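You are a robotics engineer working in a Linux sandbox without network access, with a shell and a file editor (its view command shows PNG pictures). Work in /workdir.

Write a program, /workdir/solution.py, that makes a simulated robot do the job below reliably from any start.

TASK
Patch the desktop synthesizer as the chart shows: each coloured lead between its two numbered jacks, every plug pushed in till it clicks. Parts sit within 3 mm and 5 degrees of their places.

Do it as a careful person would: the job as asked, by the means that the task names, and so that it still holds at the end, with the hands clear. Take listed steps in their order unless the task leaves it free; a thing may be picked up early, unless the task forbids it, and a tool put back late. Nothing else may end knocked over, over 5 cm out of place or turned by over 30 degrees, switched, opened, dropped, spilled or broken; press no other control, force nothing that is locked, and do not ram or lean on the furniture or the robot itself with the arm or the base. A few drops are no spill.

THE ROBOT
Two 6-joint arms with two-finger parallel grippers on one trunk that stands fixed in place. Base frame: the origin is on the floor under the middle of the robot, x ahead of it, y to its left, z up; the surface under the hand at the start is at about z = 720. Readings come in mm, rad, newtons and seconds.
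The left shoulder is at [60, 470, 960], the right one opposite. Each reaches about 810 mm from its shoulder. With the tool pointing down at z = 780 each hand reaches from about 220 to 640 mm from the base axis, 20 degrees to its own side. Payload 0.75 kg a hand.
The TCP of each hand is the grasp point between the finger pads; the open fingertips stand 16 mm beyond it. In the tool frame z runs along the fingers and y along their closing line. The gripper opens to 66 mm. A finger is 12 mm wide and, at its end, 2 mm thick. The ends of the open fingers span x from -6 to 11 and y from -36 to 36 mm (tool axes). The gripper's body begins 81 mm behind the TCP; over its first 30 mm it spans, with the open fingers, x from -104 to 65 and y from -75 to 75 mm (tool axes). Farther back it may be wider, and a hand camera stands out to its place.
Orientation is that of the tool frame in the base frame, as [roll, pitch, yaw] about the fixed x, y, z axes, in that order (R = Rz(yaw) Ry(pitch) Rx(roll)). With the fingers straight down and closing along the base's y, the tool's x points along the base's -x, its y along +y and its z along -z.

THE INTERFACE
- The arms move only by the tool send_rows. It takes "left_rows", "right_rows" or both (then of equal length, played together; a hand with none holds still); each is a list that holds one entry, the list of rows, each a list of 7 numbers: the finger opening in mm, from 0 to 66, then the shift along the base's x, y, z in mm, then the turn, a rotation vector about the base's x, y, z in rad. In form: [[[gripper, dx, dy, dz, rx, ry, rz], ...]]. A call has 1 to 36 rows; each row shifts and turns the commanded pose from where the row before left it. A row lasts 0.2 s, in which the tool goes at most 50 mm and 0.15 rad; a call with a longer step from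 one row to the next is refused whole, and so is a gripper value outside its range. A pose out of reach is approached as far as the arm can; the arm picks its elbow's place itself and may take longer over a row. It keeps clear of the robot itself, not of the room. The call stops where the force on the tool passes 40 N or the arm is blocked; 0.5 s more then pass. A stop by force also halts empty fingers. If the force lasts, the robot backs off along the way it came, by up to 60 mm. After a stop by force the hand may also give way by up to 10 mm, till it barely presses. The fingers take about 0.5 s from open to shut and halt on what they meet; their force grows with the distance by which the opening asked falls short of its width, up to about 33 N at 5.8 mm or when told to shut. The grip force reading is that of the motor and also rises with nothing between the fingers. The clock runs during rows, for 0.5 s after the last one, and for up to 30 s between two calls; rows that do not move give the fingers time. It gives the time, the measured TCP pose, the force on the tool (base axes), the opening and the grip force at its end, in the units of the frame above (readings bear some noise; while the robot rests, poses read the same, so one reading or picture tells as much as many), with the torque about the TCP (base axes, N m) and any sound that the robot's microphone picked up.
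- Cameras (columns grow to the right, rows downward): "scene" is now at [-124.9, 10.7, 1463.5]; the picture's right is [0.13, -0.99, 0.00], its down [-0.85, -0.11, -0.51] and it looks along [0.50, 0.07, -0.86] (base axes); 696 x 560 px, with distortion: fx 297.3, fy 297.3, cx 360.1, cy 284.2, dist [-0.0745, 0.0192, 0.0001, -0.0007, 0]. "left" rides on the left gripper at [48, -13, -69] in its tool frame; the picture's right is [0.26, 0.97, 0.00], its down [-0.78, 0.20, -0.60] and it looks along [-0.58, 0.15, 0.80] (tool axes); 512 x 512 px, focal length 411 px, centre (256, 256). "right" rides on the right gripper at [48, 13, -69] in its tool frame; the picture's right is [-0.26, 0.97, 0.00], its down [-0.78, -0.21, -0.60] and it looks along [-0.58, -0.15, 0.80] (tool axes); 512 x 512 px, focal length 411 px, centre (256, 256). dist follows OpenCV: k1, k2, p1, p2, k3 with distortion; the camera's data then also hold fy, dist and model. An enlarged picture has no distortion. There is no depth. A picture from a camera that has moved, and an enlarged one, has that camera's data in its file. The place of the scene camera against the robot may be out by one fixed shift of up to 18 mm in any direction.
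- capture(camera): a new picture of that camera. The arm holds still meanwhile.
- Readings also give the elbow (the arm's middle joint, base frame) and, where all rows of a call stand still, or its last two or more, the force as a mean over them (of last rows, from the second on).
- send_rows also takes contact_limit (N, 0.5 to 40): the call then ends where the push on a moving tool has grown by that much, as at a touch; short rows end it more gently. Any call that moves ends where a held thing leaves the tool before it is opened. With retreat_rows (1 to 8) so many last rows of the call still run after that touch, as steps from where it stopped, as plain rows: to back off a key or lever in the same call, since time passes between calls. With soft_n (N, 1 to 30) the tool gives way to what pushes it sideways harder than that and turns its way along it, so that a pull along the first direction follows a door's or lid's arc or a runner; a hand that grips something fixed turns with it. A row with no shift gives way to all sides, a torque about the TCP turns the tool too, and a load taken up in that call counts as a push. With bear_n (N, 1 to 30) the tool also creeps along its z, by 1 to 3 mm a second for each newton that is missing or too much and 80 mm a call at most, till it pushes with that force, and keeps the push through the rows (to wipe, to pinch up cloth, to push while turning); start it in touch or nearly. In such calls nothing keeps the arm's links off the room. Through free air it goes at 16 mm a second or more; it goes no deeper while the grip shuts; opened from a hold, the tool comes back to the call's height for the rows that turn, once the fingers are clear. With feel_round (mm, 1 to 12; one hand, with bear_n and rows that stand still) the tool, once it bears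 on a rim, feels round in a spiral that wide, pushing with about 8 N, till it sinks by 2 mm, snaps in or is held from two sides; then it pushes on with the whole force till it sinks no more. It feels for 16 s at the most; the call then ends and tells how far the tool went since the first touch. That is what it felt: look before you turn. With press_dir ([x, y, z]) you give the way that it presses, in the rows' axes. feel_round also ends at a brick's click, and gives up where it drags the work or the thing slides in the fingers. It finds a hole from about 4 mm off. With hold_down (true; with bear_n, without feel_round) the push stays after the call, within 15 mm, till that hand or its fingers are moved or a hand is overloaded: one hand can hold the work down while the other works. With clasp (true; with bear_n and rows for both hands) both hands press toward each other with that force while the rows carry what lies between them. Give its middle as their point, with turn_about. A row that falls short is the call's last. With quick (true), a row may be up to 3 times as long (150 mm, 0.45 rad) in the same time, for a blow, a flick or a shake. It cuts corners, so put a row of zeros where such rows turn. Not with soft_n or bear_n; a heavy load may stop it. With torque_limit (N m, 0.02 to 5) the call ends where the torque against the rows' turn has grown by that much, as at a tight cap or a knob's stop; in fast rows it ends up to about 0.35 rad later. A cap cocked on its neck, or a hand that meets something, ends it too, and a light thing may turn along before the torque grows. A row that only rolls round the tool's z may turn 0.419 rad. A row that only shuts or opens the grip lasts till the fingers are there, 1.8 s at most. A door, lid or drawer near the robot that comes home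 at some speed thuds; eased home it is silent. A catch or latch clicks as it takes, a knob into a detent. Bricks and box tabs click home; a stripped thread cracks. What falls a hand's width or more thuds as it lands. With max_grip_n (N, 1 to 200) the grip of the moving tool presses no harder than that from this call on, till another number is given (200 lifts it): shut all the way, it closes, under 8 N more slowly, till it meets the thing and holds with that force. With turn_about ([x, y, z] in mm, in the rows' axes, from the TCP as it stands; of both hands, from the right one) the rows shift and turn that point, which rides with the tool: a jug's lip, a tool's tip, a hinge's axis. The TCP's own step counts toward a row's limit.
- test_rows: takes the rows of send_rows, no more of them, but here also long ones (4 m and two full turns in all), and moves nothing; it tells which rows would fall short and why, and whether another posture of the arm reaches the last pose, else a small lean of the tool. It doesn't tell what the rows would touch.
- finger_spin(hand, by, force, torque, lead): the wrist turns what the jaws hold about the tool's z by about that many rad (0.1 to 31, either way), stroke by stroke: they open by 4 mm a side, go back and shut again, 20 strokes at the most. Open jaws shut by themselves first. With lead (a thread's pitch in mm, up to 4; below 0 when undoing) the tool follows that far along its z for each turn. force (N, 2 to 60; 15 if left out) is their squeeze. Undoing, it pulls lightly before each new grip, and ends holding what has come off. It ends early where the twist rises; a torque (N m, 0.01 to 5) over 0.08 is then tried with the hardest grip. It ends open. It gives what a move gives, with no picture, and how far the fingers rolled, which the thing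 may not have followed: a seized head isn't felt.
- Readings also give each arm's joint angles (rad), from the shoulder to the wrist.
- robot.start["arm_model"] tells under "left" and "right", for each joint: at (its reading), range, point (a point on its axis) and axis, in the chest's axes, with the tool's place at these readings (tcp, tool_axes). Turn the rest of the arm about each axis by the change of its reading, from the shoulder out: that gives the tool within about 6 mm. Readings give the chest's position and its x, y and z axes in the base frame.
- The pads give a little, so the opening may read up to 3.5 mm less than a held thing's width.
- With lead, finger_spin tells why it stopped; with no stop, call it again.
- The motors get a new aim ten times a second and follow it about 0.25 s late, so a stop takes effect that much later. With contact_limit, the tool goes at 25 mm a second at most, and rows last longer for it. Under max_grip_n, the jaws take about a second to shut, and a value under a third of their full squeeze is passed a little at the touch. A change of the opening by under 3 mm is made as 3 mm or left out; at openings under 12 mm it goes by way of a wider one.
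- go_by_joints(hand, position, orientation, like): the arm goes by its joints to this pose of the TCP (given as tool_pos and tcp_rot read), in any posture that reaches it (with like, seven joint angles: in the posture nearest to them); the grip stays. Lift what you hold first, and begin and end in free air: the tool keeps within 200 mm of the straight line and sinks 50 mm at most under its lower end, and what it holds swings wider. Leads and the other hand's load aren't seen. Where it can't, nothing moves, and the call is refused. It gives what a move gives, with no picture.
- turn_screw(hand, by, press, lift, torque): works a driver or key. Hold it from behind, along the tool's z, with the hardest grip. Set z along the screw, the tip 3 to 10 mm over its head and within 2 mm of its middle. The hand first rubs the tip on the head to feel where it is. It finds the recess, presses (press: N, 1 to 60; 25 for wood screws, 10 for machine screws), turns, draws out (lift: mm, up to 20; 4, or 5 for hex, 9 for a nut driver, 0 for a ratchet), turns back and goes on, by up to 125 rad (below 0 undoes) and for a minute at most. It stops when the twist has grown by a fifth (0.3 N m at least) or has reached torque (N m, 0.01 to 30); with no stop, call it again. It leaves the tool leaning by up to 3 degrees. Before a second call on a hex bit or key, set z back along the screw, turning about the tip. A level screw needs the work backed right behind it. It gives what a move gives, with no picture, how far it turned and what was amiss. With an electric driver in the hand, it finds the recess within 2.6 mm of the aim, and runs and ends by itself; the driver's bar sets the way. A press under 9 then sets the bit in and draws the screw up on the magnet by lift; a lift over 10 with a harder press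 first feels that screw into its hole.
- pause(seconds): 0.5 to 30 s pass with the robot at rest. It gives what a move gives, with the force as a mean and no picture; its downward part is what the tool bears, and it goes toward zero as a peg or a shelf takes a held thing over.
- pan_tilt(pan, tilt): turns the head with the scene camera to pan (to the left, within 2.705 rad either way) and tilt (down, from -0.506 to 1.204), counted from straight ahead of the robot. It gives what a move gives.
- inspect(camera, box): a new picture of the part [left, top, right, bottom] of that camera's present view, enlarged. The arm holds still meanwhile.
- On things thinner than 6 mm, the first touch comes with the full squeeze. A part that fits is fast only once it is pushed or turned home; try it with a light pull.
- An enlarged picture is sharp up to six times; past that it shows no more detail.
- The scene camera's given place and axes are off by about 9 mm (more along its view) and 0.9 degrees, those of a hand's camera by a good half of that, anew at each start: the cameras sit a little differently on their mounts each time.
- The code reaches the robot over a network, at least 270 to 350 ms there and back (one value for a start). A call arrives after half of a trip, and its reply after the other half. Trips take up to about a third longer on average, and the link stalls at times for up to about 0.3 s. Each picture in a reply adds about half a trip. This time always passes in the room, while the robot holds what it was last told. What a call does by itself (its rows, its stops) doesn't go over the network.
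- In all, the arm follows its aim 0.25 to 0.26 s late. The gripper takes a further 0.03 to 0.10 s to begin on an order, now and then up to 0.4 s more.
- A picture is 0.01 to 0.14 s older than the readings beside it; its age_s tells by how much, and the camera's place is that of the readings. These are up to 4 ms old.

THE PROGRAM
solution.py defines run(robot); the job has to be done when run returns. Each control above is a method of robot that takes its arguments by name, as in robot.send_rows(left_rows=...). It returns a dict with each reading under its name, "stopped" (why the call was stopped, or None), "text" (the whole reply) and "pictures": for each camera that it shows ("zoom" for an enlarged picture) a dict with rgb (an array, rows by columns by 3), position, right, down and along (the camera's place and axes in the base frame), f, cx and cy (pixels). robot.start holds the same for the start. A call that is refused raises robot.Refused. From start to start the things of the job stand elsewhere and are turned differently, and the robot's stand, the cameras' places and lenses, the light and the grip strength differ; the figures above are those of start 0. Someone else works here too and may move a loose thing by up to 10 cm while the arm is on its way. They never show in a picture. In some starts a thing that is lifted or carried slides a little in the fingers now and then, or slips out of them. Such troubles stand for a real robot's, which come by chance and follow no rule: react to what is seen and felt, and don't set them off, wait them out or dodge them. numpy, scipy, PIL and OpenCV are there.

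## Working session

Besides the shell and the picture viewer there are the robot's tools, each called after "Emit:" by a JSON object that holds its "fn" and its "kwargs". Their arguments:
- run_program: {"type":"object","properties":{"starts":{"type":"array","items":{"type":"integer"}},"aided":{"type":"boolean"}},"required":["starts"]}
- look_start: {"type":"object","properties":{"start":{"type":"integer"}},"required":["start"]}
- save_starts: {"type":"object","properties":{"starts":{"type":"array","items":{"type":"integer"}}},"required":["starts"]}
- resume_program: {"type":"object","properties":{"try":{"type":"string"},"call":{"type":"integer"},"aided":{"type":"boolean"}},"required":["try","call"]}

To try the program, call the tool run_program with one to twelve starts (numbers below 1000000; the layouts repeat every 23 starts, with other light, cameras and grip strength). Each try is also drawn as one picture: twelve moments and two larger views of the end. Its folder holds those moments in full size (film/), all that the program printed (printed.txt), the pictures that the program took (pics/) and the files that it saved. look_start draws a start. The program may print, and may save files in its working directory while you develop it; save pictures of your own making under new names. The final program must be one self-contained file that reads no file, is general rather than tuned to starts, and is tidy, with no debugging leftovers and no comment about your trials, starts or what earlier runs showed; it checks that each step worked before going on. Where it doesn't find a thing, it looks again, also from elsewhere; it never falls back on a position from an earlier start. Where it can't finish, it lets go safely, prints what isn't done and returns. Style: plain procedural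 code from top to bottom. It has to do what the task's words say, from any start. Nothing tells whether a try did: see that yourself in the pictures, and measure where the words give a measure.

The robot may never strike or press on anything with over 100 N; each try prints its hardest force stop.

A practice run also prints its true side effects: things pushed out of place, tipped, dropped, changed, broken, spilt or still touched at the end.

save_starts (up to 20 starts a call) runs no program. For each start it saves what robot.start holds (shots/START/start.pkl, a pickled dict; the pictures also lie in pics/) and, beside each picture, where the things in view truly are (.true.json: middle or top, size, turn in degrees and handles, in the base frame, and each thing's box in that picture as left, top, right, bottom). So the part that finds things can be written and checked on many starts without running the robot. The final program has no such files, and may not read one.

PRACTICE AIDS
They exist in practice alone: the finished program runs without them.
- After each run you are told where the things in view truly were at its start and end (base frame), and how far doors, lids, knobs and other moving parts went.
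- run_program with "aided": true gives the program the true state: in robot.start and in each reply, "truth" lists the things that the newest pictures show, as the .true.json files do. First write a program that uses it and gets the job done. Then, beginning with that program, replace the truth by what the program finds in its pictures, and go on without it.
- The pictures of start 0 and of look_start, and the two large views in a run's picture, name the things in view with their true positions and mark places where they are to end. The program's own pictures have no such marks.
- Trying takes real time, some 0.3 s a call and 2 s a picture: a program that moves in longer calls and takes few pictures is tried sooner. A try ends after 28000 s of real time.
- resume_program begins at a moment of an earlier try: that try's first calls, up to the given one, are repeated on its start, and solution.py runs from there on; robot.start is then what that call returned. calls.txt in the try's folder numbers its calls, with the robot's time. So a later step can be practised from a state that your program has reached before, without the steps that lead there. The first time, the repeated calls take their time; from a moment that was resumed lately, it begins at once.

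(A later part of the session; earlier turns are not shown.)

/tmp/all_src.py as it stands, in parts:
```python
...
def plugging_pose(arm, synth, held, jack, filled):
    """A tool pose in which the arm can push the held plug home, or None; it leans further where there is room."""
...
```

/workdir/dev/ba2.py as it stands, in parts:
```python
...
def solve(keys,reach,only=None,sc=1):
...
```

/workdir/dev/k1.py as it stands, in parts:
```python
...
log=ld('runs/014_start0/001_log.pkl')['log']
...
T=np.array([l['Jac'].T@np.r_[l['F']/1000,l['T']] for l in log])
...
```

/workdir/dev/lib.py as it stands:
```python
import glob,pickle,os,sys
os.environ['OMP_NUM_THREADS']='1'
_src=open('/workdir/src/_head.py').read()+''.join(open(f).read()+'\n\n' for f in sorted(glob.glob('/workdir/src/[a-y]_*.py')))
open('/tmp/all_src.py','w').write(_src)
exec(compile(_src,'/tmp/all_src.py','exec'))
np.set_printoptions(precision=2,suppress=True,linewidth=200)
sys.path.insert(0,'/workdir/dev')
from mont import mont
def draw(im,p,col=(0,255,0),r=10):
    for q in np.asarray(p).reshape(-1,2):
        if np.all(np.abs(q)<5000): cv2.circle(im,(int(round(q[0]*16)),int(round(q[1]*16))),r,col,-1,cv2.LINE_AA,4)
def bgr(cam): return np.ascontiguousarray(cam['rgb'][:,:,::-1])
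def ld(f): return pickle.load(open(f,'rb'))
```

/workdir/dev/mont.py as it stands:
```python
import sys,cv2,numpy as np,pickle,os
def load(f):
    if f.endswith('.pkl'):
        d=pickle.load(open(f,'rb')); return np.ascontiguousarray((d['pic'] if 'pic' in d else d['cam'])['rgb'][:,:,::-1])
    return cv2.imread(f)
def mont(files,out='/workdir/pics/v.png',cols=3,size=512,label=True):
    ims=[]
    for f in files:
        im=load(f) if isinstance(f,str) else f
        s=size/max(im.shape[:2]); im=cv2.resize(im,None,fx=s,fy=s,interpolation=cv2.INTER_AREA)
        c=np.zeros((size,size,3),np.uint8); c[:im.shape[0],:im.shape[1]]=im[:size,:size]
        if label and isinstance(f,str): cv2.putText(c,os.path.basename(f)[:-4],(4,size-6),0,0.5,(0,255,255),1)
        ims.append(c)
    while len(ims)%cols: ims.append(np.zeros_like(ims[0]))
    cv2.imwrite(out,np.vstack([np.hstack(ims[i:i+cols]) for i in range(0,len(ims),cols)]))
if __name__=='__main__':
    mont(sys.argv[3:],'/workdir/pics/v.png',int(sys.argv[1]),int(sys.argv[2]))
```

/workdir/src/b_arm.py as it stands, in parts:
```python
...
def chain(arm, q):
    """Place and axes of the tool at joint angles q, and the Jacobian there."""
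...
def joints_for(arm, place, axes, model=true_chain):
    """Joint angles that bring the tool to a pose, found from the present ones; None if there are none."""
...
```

```bash
cd /workdir; cut -c1-170 runs/021_start2/printed.txt | sed -n 1,150p; cat dev/t5.py; head -c 600 dev/state.py
```

```text
first 7
mount [-2.65  0.08  4.33] 0.8680555555555556
view 8 before 2.21 after [0.17, 0.16]
view 8 before 5.46 after [0.25, 0.2, 0.14]
view 7 before 4.28 after [0.46, 0.44, 0.17, 0.18]
view 8 before 3.48 after [0.5, 0.64, 0.19, 0.25, 0.19]
first 8
mount [-9.22  0.23 -5.58] 0.8125
view 8 before 1.42 after [0.17, 0.09]
view 5 before 5.02 after [0.26, 0.16, 0.11]
view 7 before 5.17 after [0.38, 0.37, 0.13, 0.17]
view 8 before 5.13 after [0.49, 0.67, 0.17, 0.26, 0.2]
orange [(array([354., -38., 754.]), 0), (array([ 354., -102.,  754.]), 0)]
== orange 13 right
dict_keys(['stopped', 'text', 'taken', 'truth', 'pictures']) [ 322.8 -107.3  819.5] None [253.8 -93.7 867.4]
 lying 8 3 [ 354.48 -101.86  753.96] [ 1.   -0.   -0.01] ok 0.82 ([354.0, -102.0, 754.0], -90.0, 90)
 grasp miss [ 0.27  0.26 -0.74] w 10.5 held [ 1.07  0.   13.19] [-0.94  0.    0.35] fit [ 1.58 -0.05 13.81] [-0.94 -0.01  0.34] ok 0.80
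 look 2 w 10.5 fit [ 1.74  0.01 13.4 ] [-0.94 -0.01  0.35] ok 0.89 room [ 373.41 -198.24  826.88] ([373.0, -200.0, 827.0], -90.0, 90)
   0 [-0.74  1.17 -0.06] rot [-0.34  0.07  0.82] ex [0. 0. 0.] [0. 0. 0.] F [-6.8 -5.6  2.2]
   1 [ 0.1   0.18 -0.21] rot [-0.45  0.18  0.31] ex [1.   0.12 0.13] [ 0.32 -0.15  0.02] F [-5.8 -4.8  4.1]
   2 [ 1.79  0.6  -0.83] rot [-0.24  0.18  0.04] ex [ 1.1  -0.47  0.84] [ 0.37 -0.26  0.1 ] F [-5.8 -5.8  2.4]
   3 [ 2.57  1.05 -0.62] rot [-0.14  0.35 -0.05] ex [ 2.1  -1.27  0.95] [ 0.4  -0.53  0.16] F [-8.4 -7.7  2.9]
   4 [ 3.61  0.96 -0.64] rot [-0.08  0.18 -0.31] ex [ 2.9  -1.8   1.36] [ 0.44 -0.57  0.45] F [-2.9 -2.   4.2]
   5 [ 3.8   0.92 -0.64] rot [-0.08  0.18 -0.19] ex [ 4.5  -2.18  1.68] [ 0.48 -0.68  0.52] F [-7.5 -4.5  4.1]
   6 [ 4.5   0.77 -0.45] rot [-0.19  0.18 -0.01] ex [ 5.6  -2.44  1.8 ] [ 0.64 -0.78  0.45] F [-6.3 -4.3  3. ]
   7 [ 6.38  0.73 -0.62] rot [-0.2   0.07  0.34] ex [ 5.5  -2.62  2.22] [ 0.76 -0.77  0.11] F [-8.6 -6.1  3.3]
   8 [ 7.36  0.81 -0.72] rot [0.12 0.08 0.11] ex [ 6.3  -2.83  2.42] [ 0.55 -0.81  0.13] F [-9.6 -6.3  4.3]
   9 [ 7.82  0.79 -0.79] rot [0.11 0.19 0.34] ex [ 7.6  -2.88  2.56] [ 0.48 -0.97 -0.16] F [-10.5  -6.8   3.5]
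  10 [ 8.78  0.66 -0.63] rot [ 0.18  0.07 -0.22] ex [ 8.5  -3.11  2.64] [ 0.35 -0.97  0.19] F [-12.9  -8.2   3.2]
  11 [ 9.61  0.52 -0.58] rot [ 0.13 -0.04 -0.29] ex [ 9.5  -3.08  2.74] [ 0.3 -0.9  0.4] F [-13.2  -8.2   5.2]
   heard snap
  12 [12.98  0.88 -0.95] rot [-0.11  0.01  0.25] ex [ 7.9  -3.29  3.11] [ 0.45 -0.94  0.02] F [-13.4  -8.8   6. ]
 rest [13.18  0.78 -0.85] [0.3 1.2 3.2]
 open [13.08  0.69 -0.94] [-0.4  0.3  0.7]
 RESULT orange 13 True ([411.0, -196.0, 778.0], -90.0, 90)
orange [(array([358., -42., 754.]), 47)]
== orange 10 right
 lying 10 4 [357.76 -43.99 754.03] [ 0.69  0.72 -0.03] ok 0.85 ([358.0, -42.0, 754.0], -43.0, 90)
 grasp miss [-0.98 -0.26 -0.14] w 10.5 held [ 1.88  0.   12.27] [-0.93 -0.    0.37] fit [ 1.34 -0.07 13.59] [-0.94  0.    0.34] ok 0.78
 look 2 w 10.8 fit [ 1.47 -0.06 13.37] [-0.94  0.01  0.33] ok 0.76 room [ 373.45 -114.84  821.54] ([373.0, -115.0, 822.0], -89.0, 91)
   0 [-0.21  0.41 -0.48] rot [-0.47  0.07  0.21] ex [0. 0. 0.] [0. 0. 0.] F [-6.3 -7.7  2.5]
   1 [ 1.    1.04 -0.29] rot [-0.47  0.07  0.09] ex [ 0.6  -0.91  0.04] [ 0.28 -0.04 -0.01] F [-5.8 -8.2  2.1]
   2 [ 2.26  0.58 -0.98] rot [ 0.02  0.58 -0.15] ex [ 1.   -1.03  0.58] [ 0.05 -0.59  0.17] F [0.8 2.  3.2]
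   3 [ 2.38  0.54 -1.02] rot [ 0.02  0.47 -0.26] ex [ 2.7  -1.31  1.18] [ 0.05 -0.83  0.38] F [-1.6  1.3  3.1]
   4 [ 2.39  0.64 -0.96] rot [ 0.02  0.36 -0.09] ex [ 4.5  -1.58  1.69] [ 0.04 -0.99  0.37] F [-6.8 -5.6  3.8]
   5 [ 3.35  0.67 -0.71] rot [-0.09  0.08  0.17] ex [ 5.4  -1.8   2.07] [ 0.14 -0.93  0.17] F [-5.  -1.4  4.2]
   6 [ 3.35  0.7  -0.81] rot [-0.26  0.08  0.51] ex [ 7.2  -2.04  2.52] [ 0.36 -0.97 -0.28] F [-12.1  -9.9   2.6]
   7 [ 3.65  0.68 -0.84] rot [-0.26  0.13  0.28] ex [ 8.7  -2.49  2.93] [ 0.51 -1.08 -0.36] F [-10.4  -7.3   4.5]
   8 [ 3.83  0.8  -0.97] rot [-0.09  0.19  0.05] ex [10.3  -3.03  3.45] [ 0.5  -1.22 -0.29] F [-10.3  -7.1   3.9]
   9 [ 4.03  0.7  -0.97] rot [-0.09  0.19  0.05] ex [11.9  -3.33  3.94] [ 0.56 -1.33 -0.32] F [-11.7  -8.    4.1]
  10 [ 4.13  0.7  -0.98] rot [-0.09  0.19  0.05] ex [13.6  -3.68  4.42] [ 0.61 -1.44 -0.35] F [-12.9  -9.7   3.7]
  11 [ 4.34  0.67 -0.97] rot [-0.15  0.19  0.03] ex [15.2  -4.02  4.91] [ 0.72 -1.56 -0.36] F [-17.6 -12.6   4.2]
  12 [ 4.83  0.75 -1.01] rot [-0.27  0.24  0.27] ex [16.5  -4.36  5.4 ] [ 0.92 -1.73 -0.63] F [-17.  -12.3   5.2]
  13 [ 7.87  0.66 -0.67] rot [ 0.12 -0.04 -0.16] ex [15.3  -4.47  5.35] [ 0.7  -1.58 -0.35] F [-11.9  -6.    4.2]
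  14 [ 8.07  0.66 -0.87] rot [ 0.12 -0.04 -0.16] ex [16.9  -4.54  5.53] [ 0.63 -1.56 -0.25] F [-17.8 -13.8   4.5]
  15 [ 8.46  0.96 -1.  ] rot [ 0.01  0.02 -0.09] ex [18.3  -4.91  5.72] [ 0.67 -1.6  -0.23] F [-22.1 -15.5   6.8]
  16 [ 8.67  1.11 -1.23] rot [-0.16  0.07 -0.09] ex [19.9  -5.32  6.07] [ 0.83 -1.67 -0.18] F [-22.6 -17.5   7. ]
  17 [ 8.76  1.19 -1.39] rot [-0.27  0.18 -0.02] ex [21.6  -5.72  6.43] [ 1.03 -1.83 -0.2 ] F [-23.3 -17.8   8.1]
  18 [ 8.84  1.28 -1.55] rot [-0.27  0.29 -0.02] ex [23.3  -6.15  6.87] [ 1.19 -2.05 -0.19] F [-21.6 -15.8   6.8]
  19 [ 9.22  1.24 -2.18] rot [-0.07  0.7   0.33] ex [24.6  -6.33  7.69] [ 1.14 -2.62 -0.54] F [-19.3 -10.9   8.9]
  20 [ 9.92  0.97 -2.88] rot [-0.07  0.7   0.15] ex [25.7  -6.49  9.13] [ 1.18 -3.04 -0.56] F [-23.5 -13.7  11.3]
  21 [10.51  0.84 -2.86] rot [-0.05  0.3  -0.23] ex [27.   -6.71 10.42] [ 1.22 -3.06 -0.25] F [-19.3 -10.3   8. ]
  22 [10.84  0.92 -3.  ] rot [-0.22  0.19  0.  ] ex [28.5  -6.86 11.7 ] [ 1.43 -3.13 -0.33] F [-22.4 -12.1   7.9]
  23 [10.93  1.14 -3.  ] rot [-0.28  0.19  0.27] ex [30.2  -7.16 12.85] [ 1.63 -3.24 -0.6 ] F [-27.5 -18.3   6.7]
  24 [11.04  0.98 -3.  ] rot [-0.28  0.19  0.15] ex [31.9  -7.37 14.  ] [ 1.79 -3.35 -0.65] F [-28.3 -19.4   7.4]
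 rest [10.92  0.73 -2.95] [1.9 5.6 5.7]
 open [10.6   0.78 -2.91] [-1.8 -0.7  0.3]
 RESULT orange 10 False ([407.0, -112.0, 777.0], -91.0, 94)
red [(array([354.,  82., 754.]), 0), (array([354.,  18., 754.]), 0)]
== red 3 left
 lying 8 3 [353.89  81.96 753.59] [ 1.   -0.   -0.02] ok 0.68 ([354.0, 82.0, 754.0], -90.0, 90)
 grasp miss [-1.15  0.45 -0.83] w 10.5 held [ 2.44  0.   12.79] [-0.93  0.    0.36] fit [ 2.14  0.09 13.45] [-0.94 -0.    0.33] ok 0.79
 look 2 w 10.5 fit [ 2.13  0.05 13.4 ] [-0.94 -0.    0.33] ok 0.83 room [371.41  88.8  820.65] ([372.0, 88.0, 822.0], -90.0, 91)
   0 [-1.33 -0.83  0.15] rot [ 0.16  0.23 -0.3 ] ex [0. 0. 0.] [0. 0. 0.] F [-6.2 10.5  1. ]
   1 [ 0.39 -0.31  0.06] rot [ 0.21  0.22 -0.29] ex [ 0.1  -0.08  0.03] [-0.15 -0.14  0.16] F [-6.5 10.5  2.2]
   2 [ 1.48  0.72 -0.35] rot [0.06 0.25 0.28] ex [ 0.8  -0.73  0.4 ] [-0.11 -0.28 -0.23] F [-7.1  8.7  3.1]
   3 [ 2.53  0.1  -0.4 ] rot [0.05 0.13 0.17] ex [ 1.6  -0.49  0.67] [-0.14 -0.31 -0.29] F [-8.9 10.7  3.4]
   4 [ 3.18 -0.22 -0.77] rot [0.16 0.26 0.36] ex [ 2.7  -0.14  1.17] [-0.29 -0.5  -0.6 ] F [-6.3  7.5  2.6]
   5 [ 3.93 -0.33 -0.71] rot [0.05 0.14 0.33] ex [3.8  0.07 1.56] [-0.28 -0.55 -0.78] F [-8.3  6.4  5.5]
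   6 [ 4.02 -0.34 -0.82] rot [0.16 0.14 0.25] ex [5.5  0.23 2.01] [-0.42 -0.62 -0.9 ] F [-10.5  12.1   5. ]
   7 [ 4.68 -0.45 -0.67] rot [ 0.14  0.1  -0.2 ] ex [6.7  0.3  2.32] [-0.51 -0.7  -0.6 ] F [-9.2  8.2  6.1]
   8 [ 4.77 -0.59 -0.78] rot [ 0.24  0.09 -0.34] ex [8.4  0.47 2.52] [-0.7  -0.76 -0.34] F [-13.6  13.6   8.5]
   9 [ 4.86 -0.58 -0.9 ] rot [ 0.14  0.21 -0.21] ex [10.1   0.61  2.78] [-0.75 -0.94 -0.27] F [-13.7  12.9   6.7]
  10 [ 8.41 -0.37 -1.26] rot [-0.26  0.07 -0.27] ex [8.5  0.44 3.49] [-0.45 -0.97 -0.06] F [-14.5  15.5   5.4]
  11 [ 9.2  -0.39 -1.17] rot [-0.14 -0.02 -0.01] ex [9.5  0.67 3.79] [-0.39 -0.89 -0.17] F [-16.3  16.9   6.7]
  12 [ 9.17 -0.35 -1.22] rot [0.13 0.27 0.11] ex [11.2   0.71  4.04] [-0.59 -1.15 -0.32] F [-17.7  17.7   7.2]
  13 [ 9.51 -0.43 -1.3 ] rot [ 0.28  0.49 -0.03] ex [12.6   0.72  4.41] [-0.84 -1.53 -0.27] F [-19.2  18.7   6.9]
  14 [ 9.84 -0.34 -1.16] rot [0.18 0.39 0.17] ex [14.1   0.78  4.73] [-0.89 -1.72 -0.44] F [-16.3  14.1   8.4]
  15 [ 9.84 -0.44 -1.16] rot [0.18 0.39 0.17] ex [15.9   0.89  5.07] [-1.   -1.95 -0.55] F [-17.9  14.9   9.6]
  16 [10.26 -0.55 -1.33] rot [0.29 0.23 0.21] ex [17.3   1.16  5.62] [-1.21 -2.01 -0.69] F [-17.8  13.2  10. ]
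  17 [10.71 -0.56 -1.78] rot [0.29 0.1  0.11] ex [18.7   1.27  6.55] [-1.38 -2.03 -0.7 ] F [-22.6  22.2  10.7]
  18 [10.92 -0.56 -2.17] rot [0.29 0.1  0.11] ex [20.3   1.4   7.61] [-1.55 -2.09 -0.77] F [-20.8  17.7  10.4]
  19 [11.03 -0.55 -2.27] rot [ 0.39  0.09 -0.14] ex [22.    1.42  8.56] [-1.84 -2.14 -0.59] F [-25.1  21.3   9.6]
  20 [11.73 -0.81 -2.71] rot [ 0.21  0.39 -0.44] ex [23.1   1.54  9.86] [-1.93 -2.54 -0.2 ] F [-21.4  14.6   8.9]
  21 [12.69 -0.86 -2.84] rot [-0.01  0.28 -0.27] ex [24.    1.89 11.18] [-1.83 -2.68 -0.09] F [-25.   19.6   9.6]
  22 [13.41 -0.39 -3.  ] rot [ 0.11  0.07 -0.11] ex [25.1   1.86 12.56] [-1.91 -2.62 -0.08] F [-28.3  25.    7.1]
 rest [13.47  0.15 -2.82] [ 3.5 -6.5  5.7]
 open [13.13  0.1  -2.97] [-2.   4.2  2. ]
 RESULT red 3 False ([408.0, 84.0, 778.0], -90.0, 91)
red [(array([355.,  18., 754.]), -8)]
== red 6 left
 lying 6 3 [355.    18.05 753.63] [ 0.99 -0.13 -0.  ] ok 0.82 ([355.0, 18.0, 754.0], -98.0, 90)
 grasp miss [-0.29 -0.68  0.16] w 10.5 held [ 1.23  0.   12.17] [-0.94  0.    0.35] fit [ 1.13  0.11 13.3 ] [-0.94  0.    0.34] ok 0.74
 look 5 w 10.5 fit [ 1.16  0.09 13.33] [-0.94 -0.    0.34] ok 0.76 room [374.01   1.94 833.17] ([374.0, 2.0, 834.0], -91.0, 90)
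   0 [-0.67  0.65 -0.9 ] rot [ 0.09  0.05 -0.04] ex [0. 0. 0.] [0. 0. 0.] F [-7.9 13.2  3.2]
   1 [ 1.16  0.19 -0.48] rot [ 0.02  0.04 -0.13] ex [0.   0.07 0.05] [-0.   -0.03  0.1 ] F [-8.3 14.4  2.4]
   2 [ 2.15 -0.59 -0.21] rot [ 0.01  0.15 -0.21] ex [ 0.8   0.68 -0.01] [-0.02 -0.17  0.24] F [-8.2 13.9  2.6]
   3 [ 2.73 -0.57 -0.74] rot [ 0.12  0.21 -0.18] ex [2.   0.98 0.59] [-0.14 -0.31  0.33] F [-8.5 16.   2.5]
   4 [ 3.3  -0.63 -0.9 ] rot [ 0.17  0.33 -0.06] ex [3.2  1.36 1.06] [-0.27 -0.55  0.3 ] F [-10.6  15.7   2. ]
   5 [ 3.72 -0.6  -0.88] rot [0.18 0.22 0.16] ex [4.6  1.78 1.51] [-0.36 -0.63  0.11] F [-5.8  7.5  4.1]
   6 [ 3.84 -0.69 -0.86] rot [0.18 0.17 0.17] ex [6.3  2.17 1.95] [-0.47 -0.7   0.01] F [-10.4  14.8   3.6]
   7 [ 4.16 -0.76 -0.73] rot [ 0.23  0.1  -0.04] ex [7.8  2.52 2.28] [-0.63 -0.74  0.12] F [-7.6  6.5  3.1]
   8 [ 4.36 -0.95 -0.82] rot [0.02 0.16 0.11] ex [9.4  3.1  2.75] [-0.56 -0.87  0.  ] F [-10.8  12.2   4.6]
   9 [ 4.36 -0.95 -0.83] rot [0.02 0.16 0.11] ex [11.2   3.57  3.16] [-0.57 -0.97 -0.07] F [-10.1  10.7   5.3]
  10 [ 4.45 -0.96 -0.94] rot [0.01 0.22 0.11] ex [12.9   4.05  3.67] [-0.58 -1.12 -0.13] F [-13.3  13.8   5.8]
  11 [ 4.89 -0.99 -0.99] rot [ 0.01  0.1  -0.  ] ex [14.3   4.53  4.24] [-0.59 -1.14 -0.08] F [-15.5  18.9   5.8]
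  12 [ 5.06 -1.01 -1.04] rot [0.12 0.16 0.14] ex [15.9   4.77  4.39] [-0.7  -1.25 -0.24] F [-18.6  23.8   6.5]
  13 [ 5.68 -1.19 -1.82] rot [ 0.11  0.15 -0.03] ex [17.1   5.04  5.36] [-0.78 -1.35 -0.15] F [-6.8 -0.2  5.8]
  14 [ 5.78 -1.21 -2.02] rot [ 0.1   0.19 -0.25] ex [18.8   5.19  6.13] [-0.85 -1.49  0.1 ] F [-13.3  13.2   5.5]
  15 [ 5.88 -1.31 -2.12] rot [ 0.1   0.19 -0.26] ex [20.5   5.55  6.89] [-0.91 -1.61  0.25] F [-16.   15.5   5.7]
  16 [ 8.86 -1.08 -1.93] rot [-0.03  0.06 -0.41] ex [19.4   5.56  7.5 ] [-0.86 -1.62  0.56] F [-17.9  22.4   3.3]
  17 [ 9.03 -1.15 -1.88] rot [ 0.13  0.12 -0.37] ex [21.    5.85  8.02] [-1.   -1.71  0.74] F [-19.3  23.7   4.8]
  18 [ 9.25 -1.15 -1.91] rot [0.47 0.26 0.  ] ex [22.5   6.28  8.52] [-1.39 -1.89  0.54] F [-23.5  27.1   4.6]
 rest [ 9.18 -0.59 -1.97] [ 3.3 -6.2  2.1]
 open [ 8.07 -0.7  -3.98] [ 3.9 -7.5  1.4]
 RESULT red 6 False ([406.0, 0.0, 777.0], -90.0, 93)
green [(array([ 354., -158.,  754.]), 0), (array([ 354., -222.,  754.]), 0)]
== green 12 right
 lying 5 2 [ 354.21 -157.87  753.93] [ 1.   -0.   -0.01] ok 0.81 ([354.0, -158.0, 754.0], -90.0, 90)
 grasp miss [0.46 0.68 0.15] w 10.5 held [ 0.56  0.   12.41] [-0.94  0.    0.35] fit [ 0.74 -0.03 12.86] [-0.94 -0.    0.34] ok 0.81
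 look 1 w 10.5 fit [ 0.79 -0.04 12.71] [-0.94 -0.    0.34] ok 0.85 room [ 370.41 -173.69  822.36] ([370.0, -174.0, 823.0], -90.0, 90)
   0 [-1.54 -0.59 -1.24] rot [-0.57  0.38  0.21] ex [0. 0. 0.] [0. 0. 0.] F [-6.2 -6.2  2.9]
   1 [ 0.35  0.06 -0.64] rot [-0.36  0.38  0.22] ex [-0.1  -0.3   0.02] [ 0.13 -0.22 -0.14] F [-6.  -4.8  2.2]
   2 [ 2.75  0.54 -0.38] rot [ 0.31  0.05 -0.05] ex [-0.7  -0.73  0.24] [-0.31 -0.1   0.01] F [-0.4  1.7  3.9]
   3 [ 2.89  0.46 -0.34] rot [-0.02 -0.01  0.12] ex [ 1.   -0.9   0.43] [-0.17 -0.08 -0.13] F [-6.7 -6.   2.1]
   4 [ 3.    0.53 -0.33] rot [-0.07 -0.01  0.1 ] ex [ 2.7  -1.23  0.59] [-0.1  -0.08 -0.19] F [-8.8 -7.3  3.1]
   5 [ 3.16  0.36 -0.63] rot [-0.08  0.16  0.21] ex [ 4.3  -1.3   0.96] [-0.06 -0.24 -0.36] F [-10.8  -8.4   3.7]
   6 [ 3.44  0.34 -0.7 ] rot [-0.2   0.49 -0.07] ex [ 5.8  -1.68  1.17] [ 0.09 -0.69 -0.23] F [-11.7  -9.5   3.3]
   7 [ 4.57  0.5  -0.48] rot [-0.03  0.27 -0.29] ex [ 6.5  -2.05  1.42] [ 0.05 -0.75  0.05] F [-6.5 -3.1  3.5]
   8 [ 4.69  0.53 -0.54] rot [-0.14  0.21 -0.21] ex [ 8.2  -2.12  1.59] [ 0.18 -0.85  0.15] F [-13.1  -8.9   5.2]
   9 [ 5.29  0.91 -1.34] rot [-0.19  0.21 -0.23] ex [ 9.4  -2.61  2.5 ] [ 0.32 -0.98  0.29] F [-14.   -8.1   8.4]
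  10 [ 5.4   0.87 -1.74] rot [-0.3   0.21 -0.27] ex [11.1  -2.89  3.4 ] [ 0.54 -1.1   0.47] F [-16.4 -11.2   8.5]
  11 [ 8.16  0.78 -1.77] rot [0.07 0.05 0.32] ex [10.1  -2.65  4.21] [ 0.35 -1.05  0.04] F [-10.   -4.8   4.4]
  12 [ 8.26  0.72 -1.83] rot [-0.04  0.16  0.28] ex [11.8  -2.87  4.93] [ 0.41 -1.19 -0.12] F [-17.6 -10.9   4.4]
  13 [ 8.34  0.73 -1.84] rot [-0.16  0.38  0.23] ex [13.5  -3.15  5.57] [ 0.54 -1.52 -0.25] F [-18.1 -11.8   4. ]
  14 [ 8.55  0.77 -1.84] rot [-0.16  0.38  0.12] ex [15.1  -3.44  6.33] [ 0.63 -1.75 -0.27] F [-13.7  -7.1   4.8]
  15 [ 9.16  0.8  -1.78] rot [-0.04  0.27 -0.13] ex [16.3  -3.75  7.08] [ 0.62 -1.87 -0.1 ] F [-17.1  -8.1   3.7]
  16 [ 9.26  0.9  -1.88] rot [-0.04  0.27 -0.13] ex [18.   -4.07  7.9 ] [ 0.65 -2.03 -0.02] F [-20.8 -11.7   3.7]
  17 [ 9.37  0.93 -1.78] rot [-0.21  0.27  0.22] ex [19.7  -4.24  8.58] [ 0.84 -2.19 -0.29] F [-21.2 -11.5   2.6]
  18 [ 9.67  0.99 -1.88] rot [-0.32  0.26  0.41] ex [21.2  -4.53  9.4 ] [ 1.08 -2.35 -0.61] F [-25.4 -15.3   4.9]
def run(robot):
    arm=make_arm(robot,'left'); Rr=make_arm(robot,'right'); park(Rr)
    pl=[t['centre'] for t in robot.start['truth'] if 'synth plug' in t['name']]
    x0=pl[0][0]; y0=max(p[1] for p in pl)-392
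    log=[]; Z=[np.zeros(6)]*3
    def rec(o,g):
        qc=joints_for(arm,arm['read'][0]+arm['slack'][:3],turn(arm['slack'][3:])@arm['read'][1],model=chain)
        log.append(dict(g=g,q=arm['q'].copy(),qc=qc,F=np.array(o.get('left_mean force',o['left_wrist_force'])),T=np.array(o['left_ft_torque']),Jac=chain(arm,arm['q'])[2],read=arm['read'],slack=arm['slack'].copy(),stopped=o['stopped']))
    for g,(p,R) in enumerate([((x0+60,y0+340,800),tool_axes(0,0.1)),((x0+120,y0+340,800),tool_axes(0,0.35)),((x0-60,y0+120,800),tool_axes(0,0.3))]):
        move(arm,[(np.array(p)+[0,0,60.],R),(np.array(p,float),R)],0)
        for i in range(25):
            o=send(arm,[np.array([0,0,-4.,0,0,0])]+Z)
            if i>3: rec(o,g)
            if o.get('left_mean force',o['left_wrist_force'])[2]>14: break
        for d in ([1,0],[-1,0],[0,1],[0,-1]):
            for sg in (1,1,1,-1,-1,-1):
                o=send(arm,[np.r_[np.array(d)*sg*3.5,0,0,0,0]]+Z); rec(o,g)
        shift(arm,[0,0,80])
    dump('log',log=log)
import base64,pickle
STATE=pickle.loads(base64.b64decode(b'gASVZhgAAAAAAAB9lCiMA2FybZR9lCiMBGhhbmSUjARsZWZ0lIwEc2lkZZRLAYwCYXSUjBZudW1weS5fY29yZS5tdWx0aWFycmF5lIwMX3JlY29uc3RydWN0lJOUjAVudW1weZSMB25kYXJyYXmUk5RLAIWUQwFilIeUUpQoSwFLBoWUaAqMBWR0eXBllJOUjAJmOJSJiIeUUpQoSwOMATyUTk5OSv////9K/////0sAdJRiiUMw/OO9amXC5T+MhLacS3GFPzXSUnk7Qvg/rKjBNAwfYT9OnNzvUBT6Pw39E1ysqOU/lHSUYowFcmFuZ2WUaAloDEsAhZRoDoeUUpQoSwFLBksChpRoFolDYJCIKZFEbwjAkIgpkURvCEBClZo90Ar9v1ysqME0jPM/AFKbOLnfoT9fe2ZJgNoIQJCIKZFEbwjAkIgpkURvCEDDZKpgVFL9v9Zz0vvGlwFAkIgpkURvCMCQiCmRRG8IQJR0lGKMBnBvaW50c5RoCWgMSwCFlGgOh5RSlChLAUsGSwOGlGgWi
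```

```bash
cd /workdir; ls runs/020_start0; cat dev/k1.py dev/k2.py; python3 - <<'E'
exec(open('/workdir/dev/lib.py').read())
f=glob.glob('runs/020_start0/*log.pkl')[0]; L=ld(f)['log']
np.set_printoptions(precision=2,suppress=True,linewidth=220)
pq=None
for l in L:
    if l['g']!=2: continue
    J=l['Jac'].copy(); J[:3]/=1000
    tau=J.T@np.r_[l['F'],l['T']]
    d=(l['qc']-l['q'])*1000
    print(np.round(d,1),'tau',tau,'dq',np.round((l['q']-pq)*1000,1) if pq is not None else '', l['stopped'] and 'STOP')
    pq=l['q']
E
```

```text
001_log.pkl
calls.txt
film
film.png
pics
printed.txt
solution.py
exec(open('/workdir/dev/lib.py').read())
log=ld('runs/014_start0/001_log.pkl')['log']
E=np.array([l['qc']-l['q'] for l in log]); 
T=np.array([l['Jac'].T@np.r_[l['F']/1000,l['T']] for l in log])
for j in range(6):
    A=np.c_[E[:,j],np.ones(len(E))]; c=np.linalg.lstsq(A,T[:,j],rcond=None)[0]; print(j,c,(A@c-T[:,j]).std(),T[:,j].std(),E[:,j].std())
A=np.c_[E,np.ones(len(E))]; c=np.linalg.lstsq(A,T,rcond=None)[0]; print(c.T,(A@c-T).std(0))
print(log[0]['Jac'])
for l,e,t in list(zip(log,E,T))[:10]: print(e*1000,t,l['F'],l['T'])
Q=np.array([l['q'] for l in log]); QC=np.array([l['qc'] for l in log])
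for j in range(6):
    print('joint',j)
    print(np.array([(QC[:,j]-QC[0,j])*1000,(Q[:,j]-QC[0,j])*1000,E[:,j]*1000,T[:,j]*10]).round(0).astype(int))
exec(open('/workdir/dev/lib.py').read())
for f in sorted(glob.glob('runs/020_*/001_log.pkl')):
    log=ld(f)['log']; print(f,sum(bool(l['stopped']) for l in log))
    for g in range(3):
        L=[l for l in log if l['g']==g]
        E=np.array([l['qc']-l['q'] for l in L]); T=[]
        for l in L:
            r=l['read'][1]@[0,0,16.]; T.append(-l['Jac'].T@np.r_[l['F']/1000,np.cross(r,l['F'])/1000])
        T=np.array(T); out=[]
        for j in range(6):
            c=np.polyfit(E[:,j],T[:,j],1)[0]; c2=1/np.polyfit(T[:,j],E[:,j],1)[0]; out.append('%.0f/%.0f(%.0f)'%(c,c2,np.ptp(E[:,j])*1000))
        print(g,out)
        if g==0 and 'start0' in f:
            for l,e,t in list(zip(L,E,T))[6:]: print(l['read'][0],l['slack'][:3],l['F'],(e*1000).round(),t)
[  3.8   6.5   5.2  20.7 -10.4 -14.1] tau [-0.07 -1.85 -1.27 -0.1   0.09  0.09] dq  None
[  4.7   6.6   5.   20.9 -10.8 -15.4] tau [-0.08 -2.02 -1.58 -0.14  0.03  0.11] dq [-1.  10.6  0.6 -8.6 -9.4 11.2] None
[  4.3   6.6   5.1  20.8  -9.7 -17.7] tau [ 0.01 -1.86 -1.57 -0.1  -0.09  0.1 ] dq [  0.4  10.9   0.1  -8.5 -10.7  12.5] None
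[  2.9   5.6   5.4  21.7 -12.5 -16.3] tau [-0.06 -1.79 -1.14 -0.04  0.13  0.13] dq [ 1.4 11.9 -0.3 -9.8 -6.8  9. ] None
[  2.9   9.2   3.5  22.2 -12.6 -18.2] tau [-0.07 -2.07 -1.69 -0.14 -0.06  0.09] dq [-0.   7.5  1.8 -9.6 -9.3 12.6] None
[  2.4  15.    3.3  21.2 -17.5 -16.5] tau [ 0.16 -4.36 -1.46 -0.12  0.57  0.05] dq [ 0.6  5.3 -0.1 -8.4 -4.3  9.2] None
[ -0.7  25.5   1.4  25.  -26.6 -16.5] tau [ 0.35 -7.77 -1.11 -0.09  1.67  0.01] dq [  3.1   0.7   1.3 -13.5  -0.1  11.2] None
[ -9.2  28.6  -5.2  28.5 -26.1 -22.8] tau [ 0.76 -7.1   1.46  0.13  2.64 -0.15] dq [ 0.2  0.2 -0.4  0.1  0.2 -5.9] None
[-16.1  32.2 -12.3  28.1 -23.9 -23.2] tau [ 1.1  -7.11  2.97  0.41  3.2  -0.16] dq [ -1.5  -0.3  -0.1   4.2  -1.3 -11.7] None
[0. 0. 0. 0. 0. 0.] tau [ 1.3  -7.23  4.81  0.93  3.75  0.09] dq [ -0.    0.5  -2.2   5.2   3.3 -11.6] STOP
[ 7.7 -2.4  5.   1.5  0.8  1.9] tau [ 0.03 -1.28 -2.68 -0.25 -0.87  0.08] dq [ 0.7 -0.9  2.  -4.7 -1.2  9.8] None
[14.3 -4.1  7.1 10.6  4.6 -8. ] tau [-0.35 -1.52 -4.49 -0.59 -1.45  0.07] dq [  1.9  -1.6   4.5 -12.2  -4.1  21.6] None
[19.7 -4.1  7.8 10.2  5.5 -3.3] tau [-0.83 -1.29 -4.28 -0.74 -1.41  0.01] dq [ 3.1 -3.2  6.  -2.6 -1.   7. ] None
[ 21.1  -4.3   6.9  15.2   5.3 -10.6] tau [-0.99 -1.22 -3.86 -0.7  -1.32  0.03] dq [ 7.3 -2.9  7.4 -7.9  0.  18.9] None
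[22.9 -3.3  6.1 11.4  5.7 -5.5] tau [-1.08 -1.41 -4.16 -0.82 -1.32  0.  ] dq [ 6.9 -4.1  7.2  1.1 -0.4  6.5] None
[24.4 -4.3  8.2 10.6  5.2 -3. ] tau [-1.21 -1.31 -3.9  -0.76 -1.34  0.04] dq [ 7.3 -2.   4.2 -1.9  0.5  9.1] None
[ 13.6  -1.1   1.4  13.4   4.1 -12.8] tau [-0.61 -0.59 -2.02 -0.59 -0.6  -0.12] dq [ 2.  -0.2  0.5 -0.2  1.1 -1.8] None
[  5.2   2.6  -5.5  12.4   6.1 -12.2] tau [-0.57  0.07  0.92 -0.14  0.57 -0.08] dq [ -0.4  -0.6   0.5   3.8  -2.  -12.2] None
[ -2.4   5.2  -9.8   8.1   4.8 -11.5] tau [-0.24  0.52  2.69  0.21  1.32 -0.06] dq [ -1.    0.5  -2.1   7.3   1.4 -12.4] None
[ 0.6 -0.6  2.2  2.3  3.9 -6.7] tau [ 0.4  -0.82 -2.02 -0.   -0.63  0.15] dq [-7.5 -0.3  0.7 -0.4 -6.1 -1.9] None
[-3.4 -4.3  8.4  6.1  6.5 -7.3] tau [ 0.89 -1.4  -4.41 -0.24 -1.78  0.12] dq [ -0.6  -2.3   6.4 -10.   -9.5   3.6] None
[ -6.6  -5.3   9.2   6.3   5.6 -10.6] tau [ 0.95 -1.31 -4.71 -0.31 -1.99  0.09] dq [-1.4 -5.1 11.8 -6.6 -6.   6.3] None
[-1.5  1.3 -3.2  7.8 10.8 -9.7] tau [ 0.08 -0.07 -0.17 -0.07 -0.34 -0.06] dq [-0.5 -0.5 -0.2  4.8  1.8 -3.9] None
[ 2.2  7.4 -8.2  6.7  8.4 -9.7] tau [-0.52  0.44  3.18  0.26  1.29 -0.03] dq [ 0.9  0.  -7.6  7.4  9.2 -3. ] None
[  4.8   7.7 -11.3   9.1  11.6 -10. ] tau [-0.64  0.46  3.3   0.22  1.39 -0.06] dq [ 1.9  5.8 -9.7  3.7  3.8 -2.5] None
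[  2.5  10.3 -12.2   7.3   9.4 -10.1] tau [-0.58  0.34  3.15  0.21  1.34 -0.04] dq [  6.7   3.6 -12.    7.8   9.2  -2.7] None
[  3.6   7.2 -10.4   8.3   8.9 -10.2] tau [-0.62  0.51  3.36  0.23  1.43 -0.07] dq [  3.2   9.3 -14.7   4.9   7.5  -2.7] None
[  3.9   6.7 -10.6   6.9   9.7  -9. ] tau [-0.53  0.53  3.33  0.23  1.38 -0.07] dq [  4.    6.8 -12.8   7.1   6.3  -4. ] None
[-0.4  0.2  2.4  1.5  2.9 -6.6] tau [ 0.3  -0.9  -2.   -0.01 -0.71  0.15] dq [-0.   0.3 -0.  -0.2 -0.2  0.3] None
[-4.8 -3.8  6.8  6.8  5.6 -7.6] tau [ 0.76 -1.55 -4.39 -0.24 -1.75  0.15] dq [  0.1  -2.2   8.5 -11.3  -9.8   3.9] None
[-7.3 -4.8  9.7  7.2  7.1 -7.9] tau [ 1.06 -1.56 -4.95 -0.29 -2.07  0.11] dq [-1.9 -5.2 10.  -6.3 -8.5  3.1] None
```

```bash
cd /workdir; sed -n 50,82p runs/021_start2/calls.txt | cut -c1-150; ls runs/021_start2 | head -30; sed -n 150,300p runs/021_start2/printed.txt | grep -v '^  *[0-9]' | cut -c1-170
```

```text
50 72.9 s send_rows
51 73.2 s inspect
52 73.7 s capture
53 75.8 s send_rows
54 77.0 s send_rows
55 78.2 s send_rows
56 79.4 s send_rows
57 80.7 s send_rows
58 82.0 s send_rows
59 83.2 s send_rows
60 84.5 s send_rows
61 85.7 s send_rows
62 86.9 s send_rows
63 88.2 s send_rows
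64 89.4 s send_rows
65 90.6 s send_rows
66 91.8 s send_rows
67 93.0 s send_rows
68 94.3 s send_rows
69 95.5 s send_rows
70 96.8 s send_rows
71 98.0 s send_rows
72 99.3 s send_rows
73 100.9 s send_rows
74 102.7 s send_rows
75 103.0 s capture
76 106.4 s send_rows
77 106.7 s inspect
78 107.2 s inspect
79 111.7 s send_rows
80 112.0 s capture
81 114.0 s send_rows
82 114.2 s capture
001_wide.pkl
002_chart.pkl
003_scene.pkl
004_hover.pkl
005_low.pkl
006_grasped.pkl
007_carried.pkl
008_look.pkl
009_out.pkl
010_scene.pkl
011_hover.pkl
012_low.pkl
013_grasped.pkl
014_carried.pkl
015_look.pkl
016_out.pkl
017_scene.pkl
018_hover.pkl
019_low.pkl
020_grasped.pkl
021_carried.pkl
022_look.pkl
023_out.pkl
024_scene.pkl
025_hover.pkl
026_low.pkl
027_grasped.pkl
028_carried.pkl
029_look.pkl
030_out.pkl
 rest [11.18  0.39 -1.97] [1.  2.9 2.6]
 open [11.22  0.9  -2.2 ] [-0.6  0.7  0.8]
 RESULT green 12 False ([408.0, -168.0, 777.0], -90.0, 93)
green [(array([ 354., -223.,  754.]), 1)]
== green 7 right
 lying 5 3 [ 354.02 -223.18  753.97] [ 1.    0.01 -0.02] ok 0.82 ([354.0, -223.0, 754.0], -89.0, 90)
 grasp miss [-0.02  0.5  -0.64] w 10.5 held [ 1.34  0.   13.  ] [-0.93 -0.    0.36] fit [ 1.23  0.03 13.37] [-0.94  0.    0.35] ok 0.75
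 look 2 w 10.5 fit [ 1.27  0.05 13.06] [-0.94  0.    0.35] ok 0.84 room [374.36 -33.35 829.57] ([375.0, -33.0, 829.0], -89.0, 91)
 rest [ 8.51  1.39 -1.88] [3.8 8.2 6. ]
 open [ 8.89  1.98 -1.75] [ 0.7 -0.7 -0.7]
 RESULT green 7 False ([407.0, -28.0, 776.0], -90.0, 94)
white [(array([ 354., -278.,  754.]), 0), (array([ 354., -342.,  754.]), 0)]
== white 14 right
 lying 4 2 [ 354.04 -277.83  753.94] [ 1.   -0.01 -0.02] ok 0.90 ([354.0, -278.0, 754.0], -90.0, 90)
 grasp miss [0.27 0.73 0.06] w 10.5 held [ 0.83  0.   12.44] [-0.93 -0.    0.36] fit [ 0.82 -0.05 12.98] [-0.94  0.    0.34] ok 0.88
 look 1 w 10.5 fit [ 0.87 -0.   12.75] [-0.94 -0.    0.35] ok 0.91 room [ 371.09 -227.51  832.32] ([371.0, -228.0, 833.0], -90.0, 91)
   heard snap
 rest [18.8   1.04 -0.63] [6.5 6.  0. ]
 open [18.38  0.24 -1.29] [-2.4 -2.9  0. ]
 RESULT white 14 True ([413.0, -224.0, 778.0], -90.0, 90)
white [(array([ 357., -339.,  754.]), -31)]
== white 16 right
 lying 0 0 [ 356.3  -338.09  753.96] [ 0.87 -0.5  -0.01] ok 0.22 ([357.0, -339.0, 754.0], -121.0, 90)
 grasp miss [-1.08 -1.18 -0.7 ] w 10.5 held [ 1.62  0.   12.94] [-0.94 -0.    0.35] fit [ 1.7   0.01 13.68] [-0.94 -0.    0.35] ok 0.91
 look 0 w 10.5 fit [ 1.64 -0.01 13.76] [-0.94 -0.01  0.35] ok 0.79 room [ 371.12 -285.34  825.4 ] ([371.0, -286.0, 826.0], -90.0, 90)
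   heard snap
 rest [20.15  0.34 -1.28] [1.9 2.6 3.9]
 open [20.3   0.2  -1.01] [1.5 0.9 0. ]
 RESULT white 16 True ([415.0, -280.0, 778.0], -90.0, 91)
filled 8
```

```bash
cd /workdir; cat > dev/k3.py <<'E'
exec(open('/workdir/dev/lib.py').read())
import re
txt=open('runs/021_start2/printed.txt').read().split('== ')[1:]
looks=sorted(glob.glob('runs/021_start2/*_look.pkl'))
synth=dict(place=np.array([425,-70,778.]),yaw=0.)
for t,f in zip(txt,looks):
    d=ld(f); arm=d['arm']; jack=int(t.split()[1])-1
    pose=plugging_pose(arm,synth,d['held'],jack,{}); q=joints_for(arm,*pose); J=chain(arm,q)[2]
    rows=[[float(x) for x in re.findall(r'-?\d+\.?\d*',l)] for l in t.split('\n') if ' rot ' in l]
    A=np.array(rows); s,rot,ex,F=A[:,1:4],A[:,4:7],np.c_[A[:,7:10],np.radians(A[:,10:13])],A[:,13:16]
    dq=np.linalg.solve(J,ex.T).T*1000; dF=F-F[:2].mean(0); tau=-(dF@J[:3])/1000
    print(t.split('\n')[0],'q',q,'lever',J[0]); 
    for k in range(len(A)//3,len(A),3): print('   dq',dq[k].round(0),'tau',tau[k],'dF',dF[k],'z',s[k,2])
    print('   K',[round(np.polyfit(dq[:,j],tau[:,j],1)[0]*1000) for j in range(5)])
E
python3 dev/k3.py
```

```text
orange 13 right q [ 0.76  0.47  1.94 -0.47  0.53  1.16] lever [-269.21 -122.26 -296.94  -86.9   -77.63    0.01]
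   dq [ -9.  -6.   8.  -9. -18.  -5.] tau [-0.2   1.25  2.18  0.19  0.88  0.  ] dF [3.4  3.2  1.05] z -0.64
   dq [-15.  -6.   6.  -9. -22.  -4.] tau [-0.31 -0.32 -0.9  -0.16 -0.34 -0.  ] dF [-2.3  -0.9   0.15] z -0.62
   dq [-18.  -2.  -4. -16. -14.  -6.] tau [-0.73 -1.13 -2.8  -0.45 -1.06 -0.  ] dF [-6.6  -3.    0.05] z -0.63
   K [51, -90, 216, 24, -10]
orange 10 right q [ 0.9   0.61  1.66 -0.44  0.69  1.23] lever [-353.75 -105.38 -236.32 -112.21  -65.15    0.01]
   dq [-17.  -3.  -3. -22. -14.   7.] tau [-1.8   0.46 -0.31 -0.45 -0.08  0.  ] dF [-4.25  0.85  1.6 ] z -0.97
   dq [-26.  -2.  -9. -24. -17.   2.] tau [-2.46 -0.9  -3.6  -1.01 -1.58 -0.  ] dF [-11.55  -4.65   1.9 ] z -0.97
   dq [-29.  -2. -13. -22. -14.  -6.] tau [-2.11 -0.93 -3.92 -0.97 -1.81 -0.  ] dF [-11.75  -5.85   2.2 ] z -0.87
   dq [-39.  -2. -15. -22. -24. -15.] tau [-2.66 -0.26 -5.43 -1.26 -2.83 -0.  ] dF [-17.25  -9.85   5.8 ] z -1.39
   dq [-41.  -6. -12. -52. -30.  13.] tau [-4.16  1.85 -3.38 -1.33 -1.99 -0.  ] dF [-17.45  -5.75   9.  ] z -2.88
   dq [-50. -11. -16. -47. -32.   1.] tau [-3.97 -1.46 -6.95 -1.76 -3.23 -0.  ] dF [-21.45 -10.35   4.4 ] z -3.0
   K [64, 27, 355, 32, 117]
red 3 left q [ 0.97  0.7   1.49 -0.49  0.81  1.23] lever [-390.05  -94.53 -203.72 -127.29  -54.39   -0.05]
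   dq [-11.  -2.  -2.  -9. -16. -11.] tau [-1.92  2.39  1.37 -0.21  0.36  0.  ] dF [-2.85 -2.3   4.5 ] z -0.67
   dq [-11.  -0.  -8. -14.  -9.  -1.] tau [-1.42  0.53 -2.06 -0.63 -1.34 -0.  ] dF [-8.15  5.    3.8 ] z -1.26
   dq [-17.  -1.  -7. -24. -21.  -1.] tau [-2.12  0.43 -3.53 -1.01 -2.19 -0.  ] dF [-12.85   8.2    5.3 ] z -1.3
   dq [-25.  -3.  -7. -30. -34.  -8.] tau [-3.51  2.93 -0.75 -0.89 -1.01 -0.  ] dF [-11.45   2.7    8.4 ] z -1.33
   dq [-35.  -6. -12. -24. -40. -17.] tau [-3.51  0.92 -4.73 -1.51 -2.96 -0.  ] dF [-18.75  10.8    8.  ] z -2.27
   dq [-38. -10. -17. -31. -33.  -9.] tau [-3.45 -1.19 -7.18 -1.9  -3.88 -0.  ] dF [-21.95  14.5    5.5 ] z -3.0
   K [88, 39, 329, 43, 67]
red 6 left q [ 1.05  0.92  1.04 -0.42  1.04  1.21] lever [-472.75  -82.58 -148.67 -149.79  -60.15   -0.05]
   dq [-10.  -6.   9. -10. -17.   1.] tau [-0.74  0.13 -0.35 -0.24 -0.31 -0.  ] dF [-2.3  1.   0.8] z -0.86
   dq [-18.  -6.   6. -13. -21.  -7.] tau [-2.03  1.75  1.28 -0.3   0.51  0.  ] dF [-2.  -3.1  2.5] z -0.83
   dq [-25.  -7.   3. -16. -26. -15.] tau [-1.45 -0.15 -3.02 -0.79 -2.46 -0.  ] dF [-10.5  10.    3.7] z -1.04
   dq [-31.  -6.  -6. -20. -22. -12.] tau [-3.14  0.8  -0.72 -0.9  -0.74 -0.  ] dF [-7.9  1.7  2.9] z -2.12
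   dq [-35. -12.   3. -23. -32.  -5.] tau [-2.61 -2.14 -5.2  -1.47 -3.41 -0.  ] dF [-15.4  13.3   1.8] z -1.91
   K [82, -9, 206, 56, 37]
green 12 right q [ 0.81  0.51  1.85 -0.44  0.59  1.18] lever [-297.72 -117.07 -276.75  -96.06  -75.58    0.01]
   dq [-14.   2.  -7. -15.  -9.  -4.] tau [-0.9  -0.03 -2.25 -0.43 -1.08 -0.  ] dF [-7.   -3.4   2.65] z -0.54
   dq [-18.  -3.  -9. -14.  -8.  -7.] tau [-1.41  0.47 -0.4  -0.34 -0.12  0.  ] dF [-3.9   0.7   1.85] z -1.77
   dq [-25.  -4. -13. -27. -13.   3.] tau [-1.7  -0.06 -1.99 -0.58 -0.81 -0.  ] dF [-7.6  -1.6   2.25] z -1.84
   dq [-33.  -5. -18. -31. -15.  -2.] tau [-2.4  -2.48 -5.91 -1.18 -2.24 -0.  ] dF [-15.1   -6.     0.05] z -1.78
   dq [-43.  -9. -20. -32. -24.  -9.] tau [-2.83 -2.68 -8.67 -1.57 -3.63 -0.  ] dF [-22.4  -11.     2.85] z -1.87
   dq [-52. -12. -22. -36. -31. -13.] tau [-3.23 -2.59 -9.37 -1.73 -3.97 -0.  ] dF [-24.9  -12.     3.95] z -1.97
   K [63, 201, 392, 44, 112]
green 7 right q [ 1.    0.81  1.27 -0.37  0.9   1.22] lever [-437.75  -91.93 -180.72 -137.92  -67.      0.01]
   dq [-17.  -1.   5. -20. -17.   0.] tau [-2.16  2.2   1.86 -0.29  0.78  0.  ] dF [-1.5  4.3  3.1] z -0.36
   dq [-26.  -1.   0. -18. -15.  -1.] tau [-2.1   0.61 -1.66 -0.72 -1.29 -0.  ] dF [-8.3 -4.4  3.6] z -0.47
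   dq [-34.   1.  -8. -20. -11. -14.] tau [-2.5   0.16 -2.8  -0.97 -1.94 -0.  ] dF [-11.2  -6.9   3.9] z -1.7
   dq [-38. -10.   6. -25. -29.  -9.] tau [-3.95  3.76  3.09 -0.58  1.28  0.  ] dF [-3.2  7.3  5.4] z -1.94
   dq [-47. -13.   4. -28. -33. -18.] tau [-4.4   1.96 -0.06 -1.11 -0.39  0.  ] dF [-9.5  0.7  4.9] z -2.24
   dq [-55. -14.  -1. -33. -35. -17.] tau [-5.52  2.36  0.81 -1.29  0.21  0.  ] dF [-9.5  3.9  4.8] z -1.95
   K [86, -68, 221, 49, 8]
white 14 right q [ 0.71  0.43  2.03 -0.53  0.47  1.18] lever [-241.21 -128.36 -316.45  -78.18  -74.91    0.01]
   dq [-17.  -0.  -3. -11. -15.   2.] tau [-1.66  0.77 -1.07 -0.41 -0.34  0.  ] dF [-6.5   0.25  3.75] z -0.53
   dq [-24.   4. -13.  -7. -10. -14.] tau [-0.98  0.08 -3.43 -0.53 -1.48 -0.  ] dF [-10.5   -4.45   4.55] z -0.87
   dq [-34.   2. -16. -14. -19. -12.] tau [-1.66 -0.29 -5.06 -0.82 -2.04 -0.  ] dF [-15.2   -5.75   5.45] z -1.74
   dq [-44.  -8. -12. -21. -34. -14.] tau [-2.43 -0.69 -6.84 -1.15 -2.66 -0.  ] dF [-20.4   -7.15   6.45] z -3.06
   dq [-51. -14. -14. -27. -36. -18.] tau [-3.29 -1.03 -4.66 -1.09 -1.34  0.  ] dF [-15.6   -1.35   2.65] z -2.45
   dq [-57. -16. -25. -26. -24. -12.] tau [-4.35 -2.61 -6.64 -1.51 -1.74  0.  ] dF [-20.    -1.35   0.25] z -2.73
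   K [66, 170, 307, 36, 59]
white 16 right q [ 0.58  0.35  2.16 -0.53  0.39  1.07] lever [-185.21 -140.85 -358.71  -61.15  -93.4     0.01]
   dq [-12.  -4.  -5. -11.  -5.   8.] tau [-0.86 -0.05 -1.41 -0.26 -0.43  0.  ] dF [-4.9  -0.15  1.65] z -1.09
   dq [-18.  -3.  -9. -21. -11.   9.] tau [-1.84  0.55 -2.09 -0.47 -0.62  0.  ] dF [-9.1   0.45  4.55] z -1.37
   dq [-29.  -8. -13. -16. -19.  -1.] tau [-1.98 -1.66 -6.41 -0.87 -2.14 -0.  ] dF [-17.4   -3.55   2.85] z -2.48
   dq [-37. -11. -17. -27. -26.   6.] tau [-2.75 -0.19 -4.51 -0.83 -1.37  0.  ] dF [-15.7   -0.45   5.25] z -2.72
   dq [-40. -13. -27. -30. -16.   3.] tau [-2.84 -2.48 -7.27 -1.09 -2.18  0.  ] dF [-19.6   -2.25   1.25] z -2.38
   dq [-44. -22. -19.  -8. -25. -18.] tau [-2.54 -3.29 -7.58 -1.07 -2.24  0.  ] dF [-18.7   -2.65  -1.05] z -1.29
   K [59, 186, 317, 30, 101]
```

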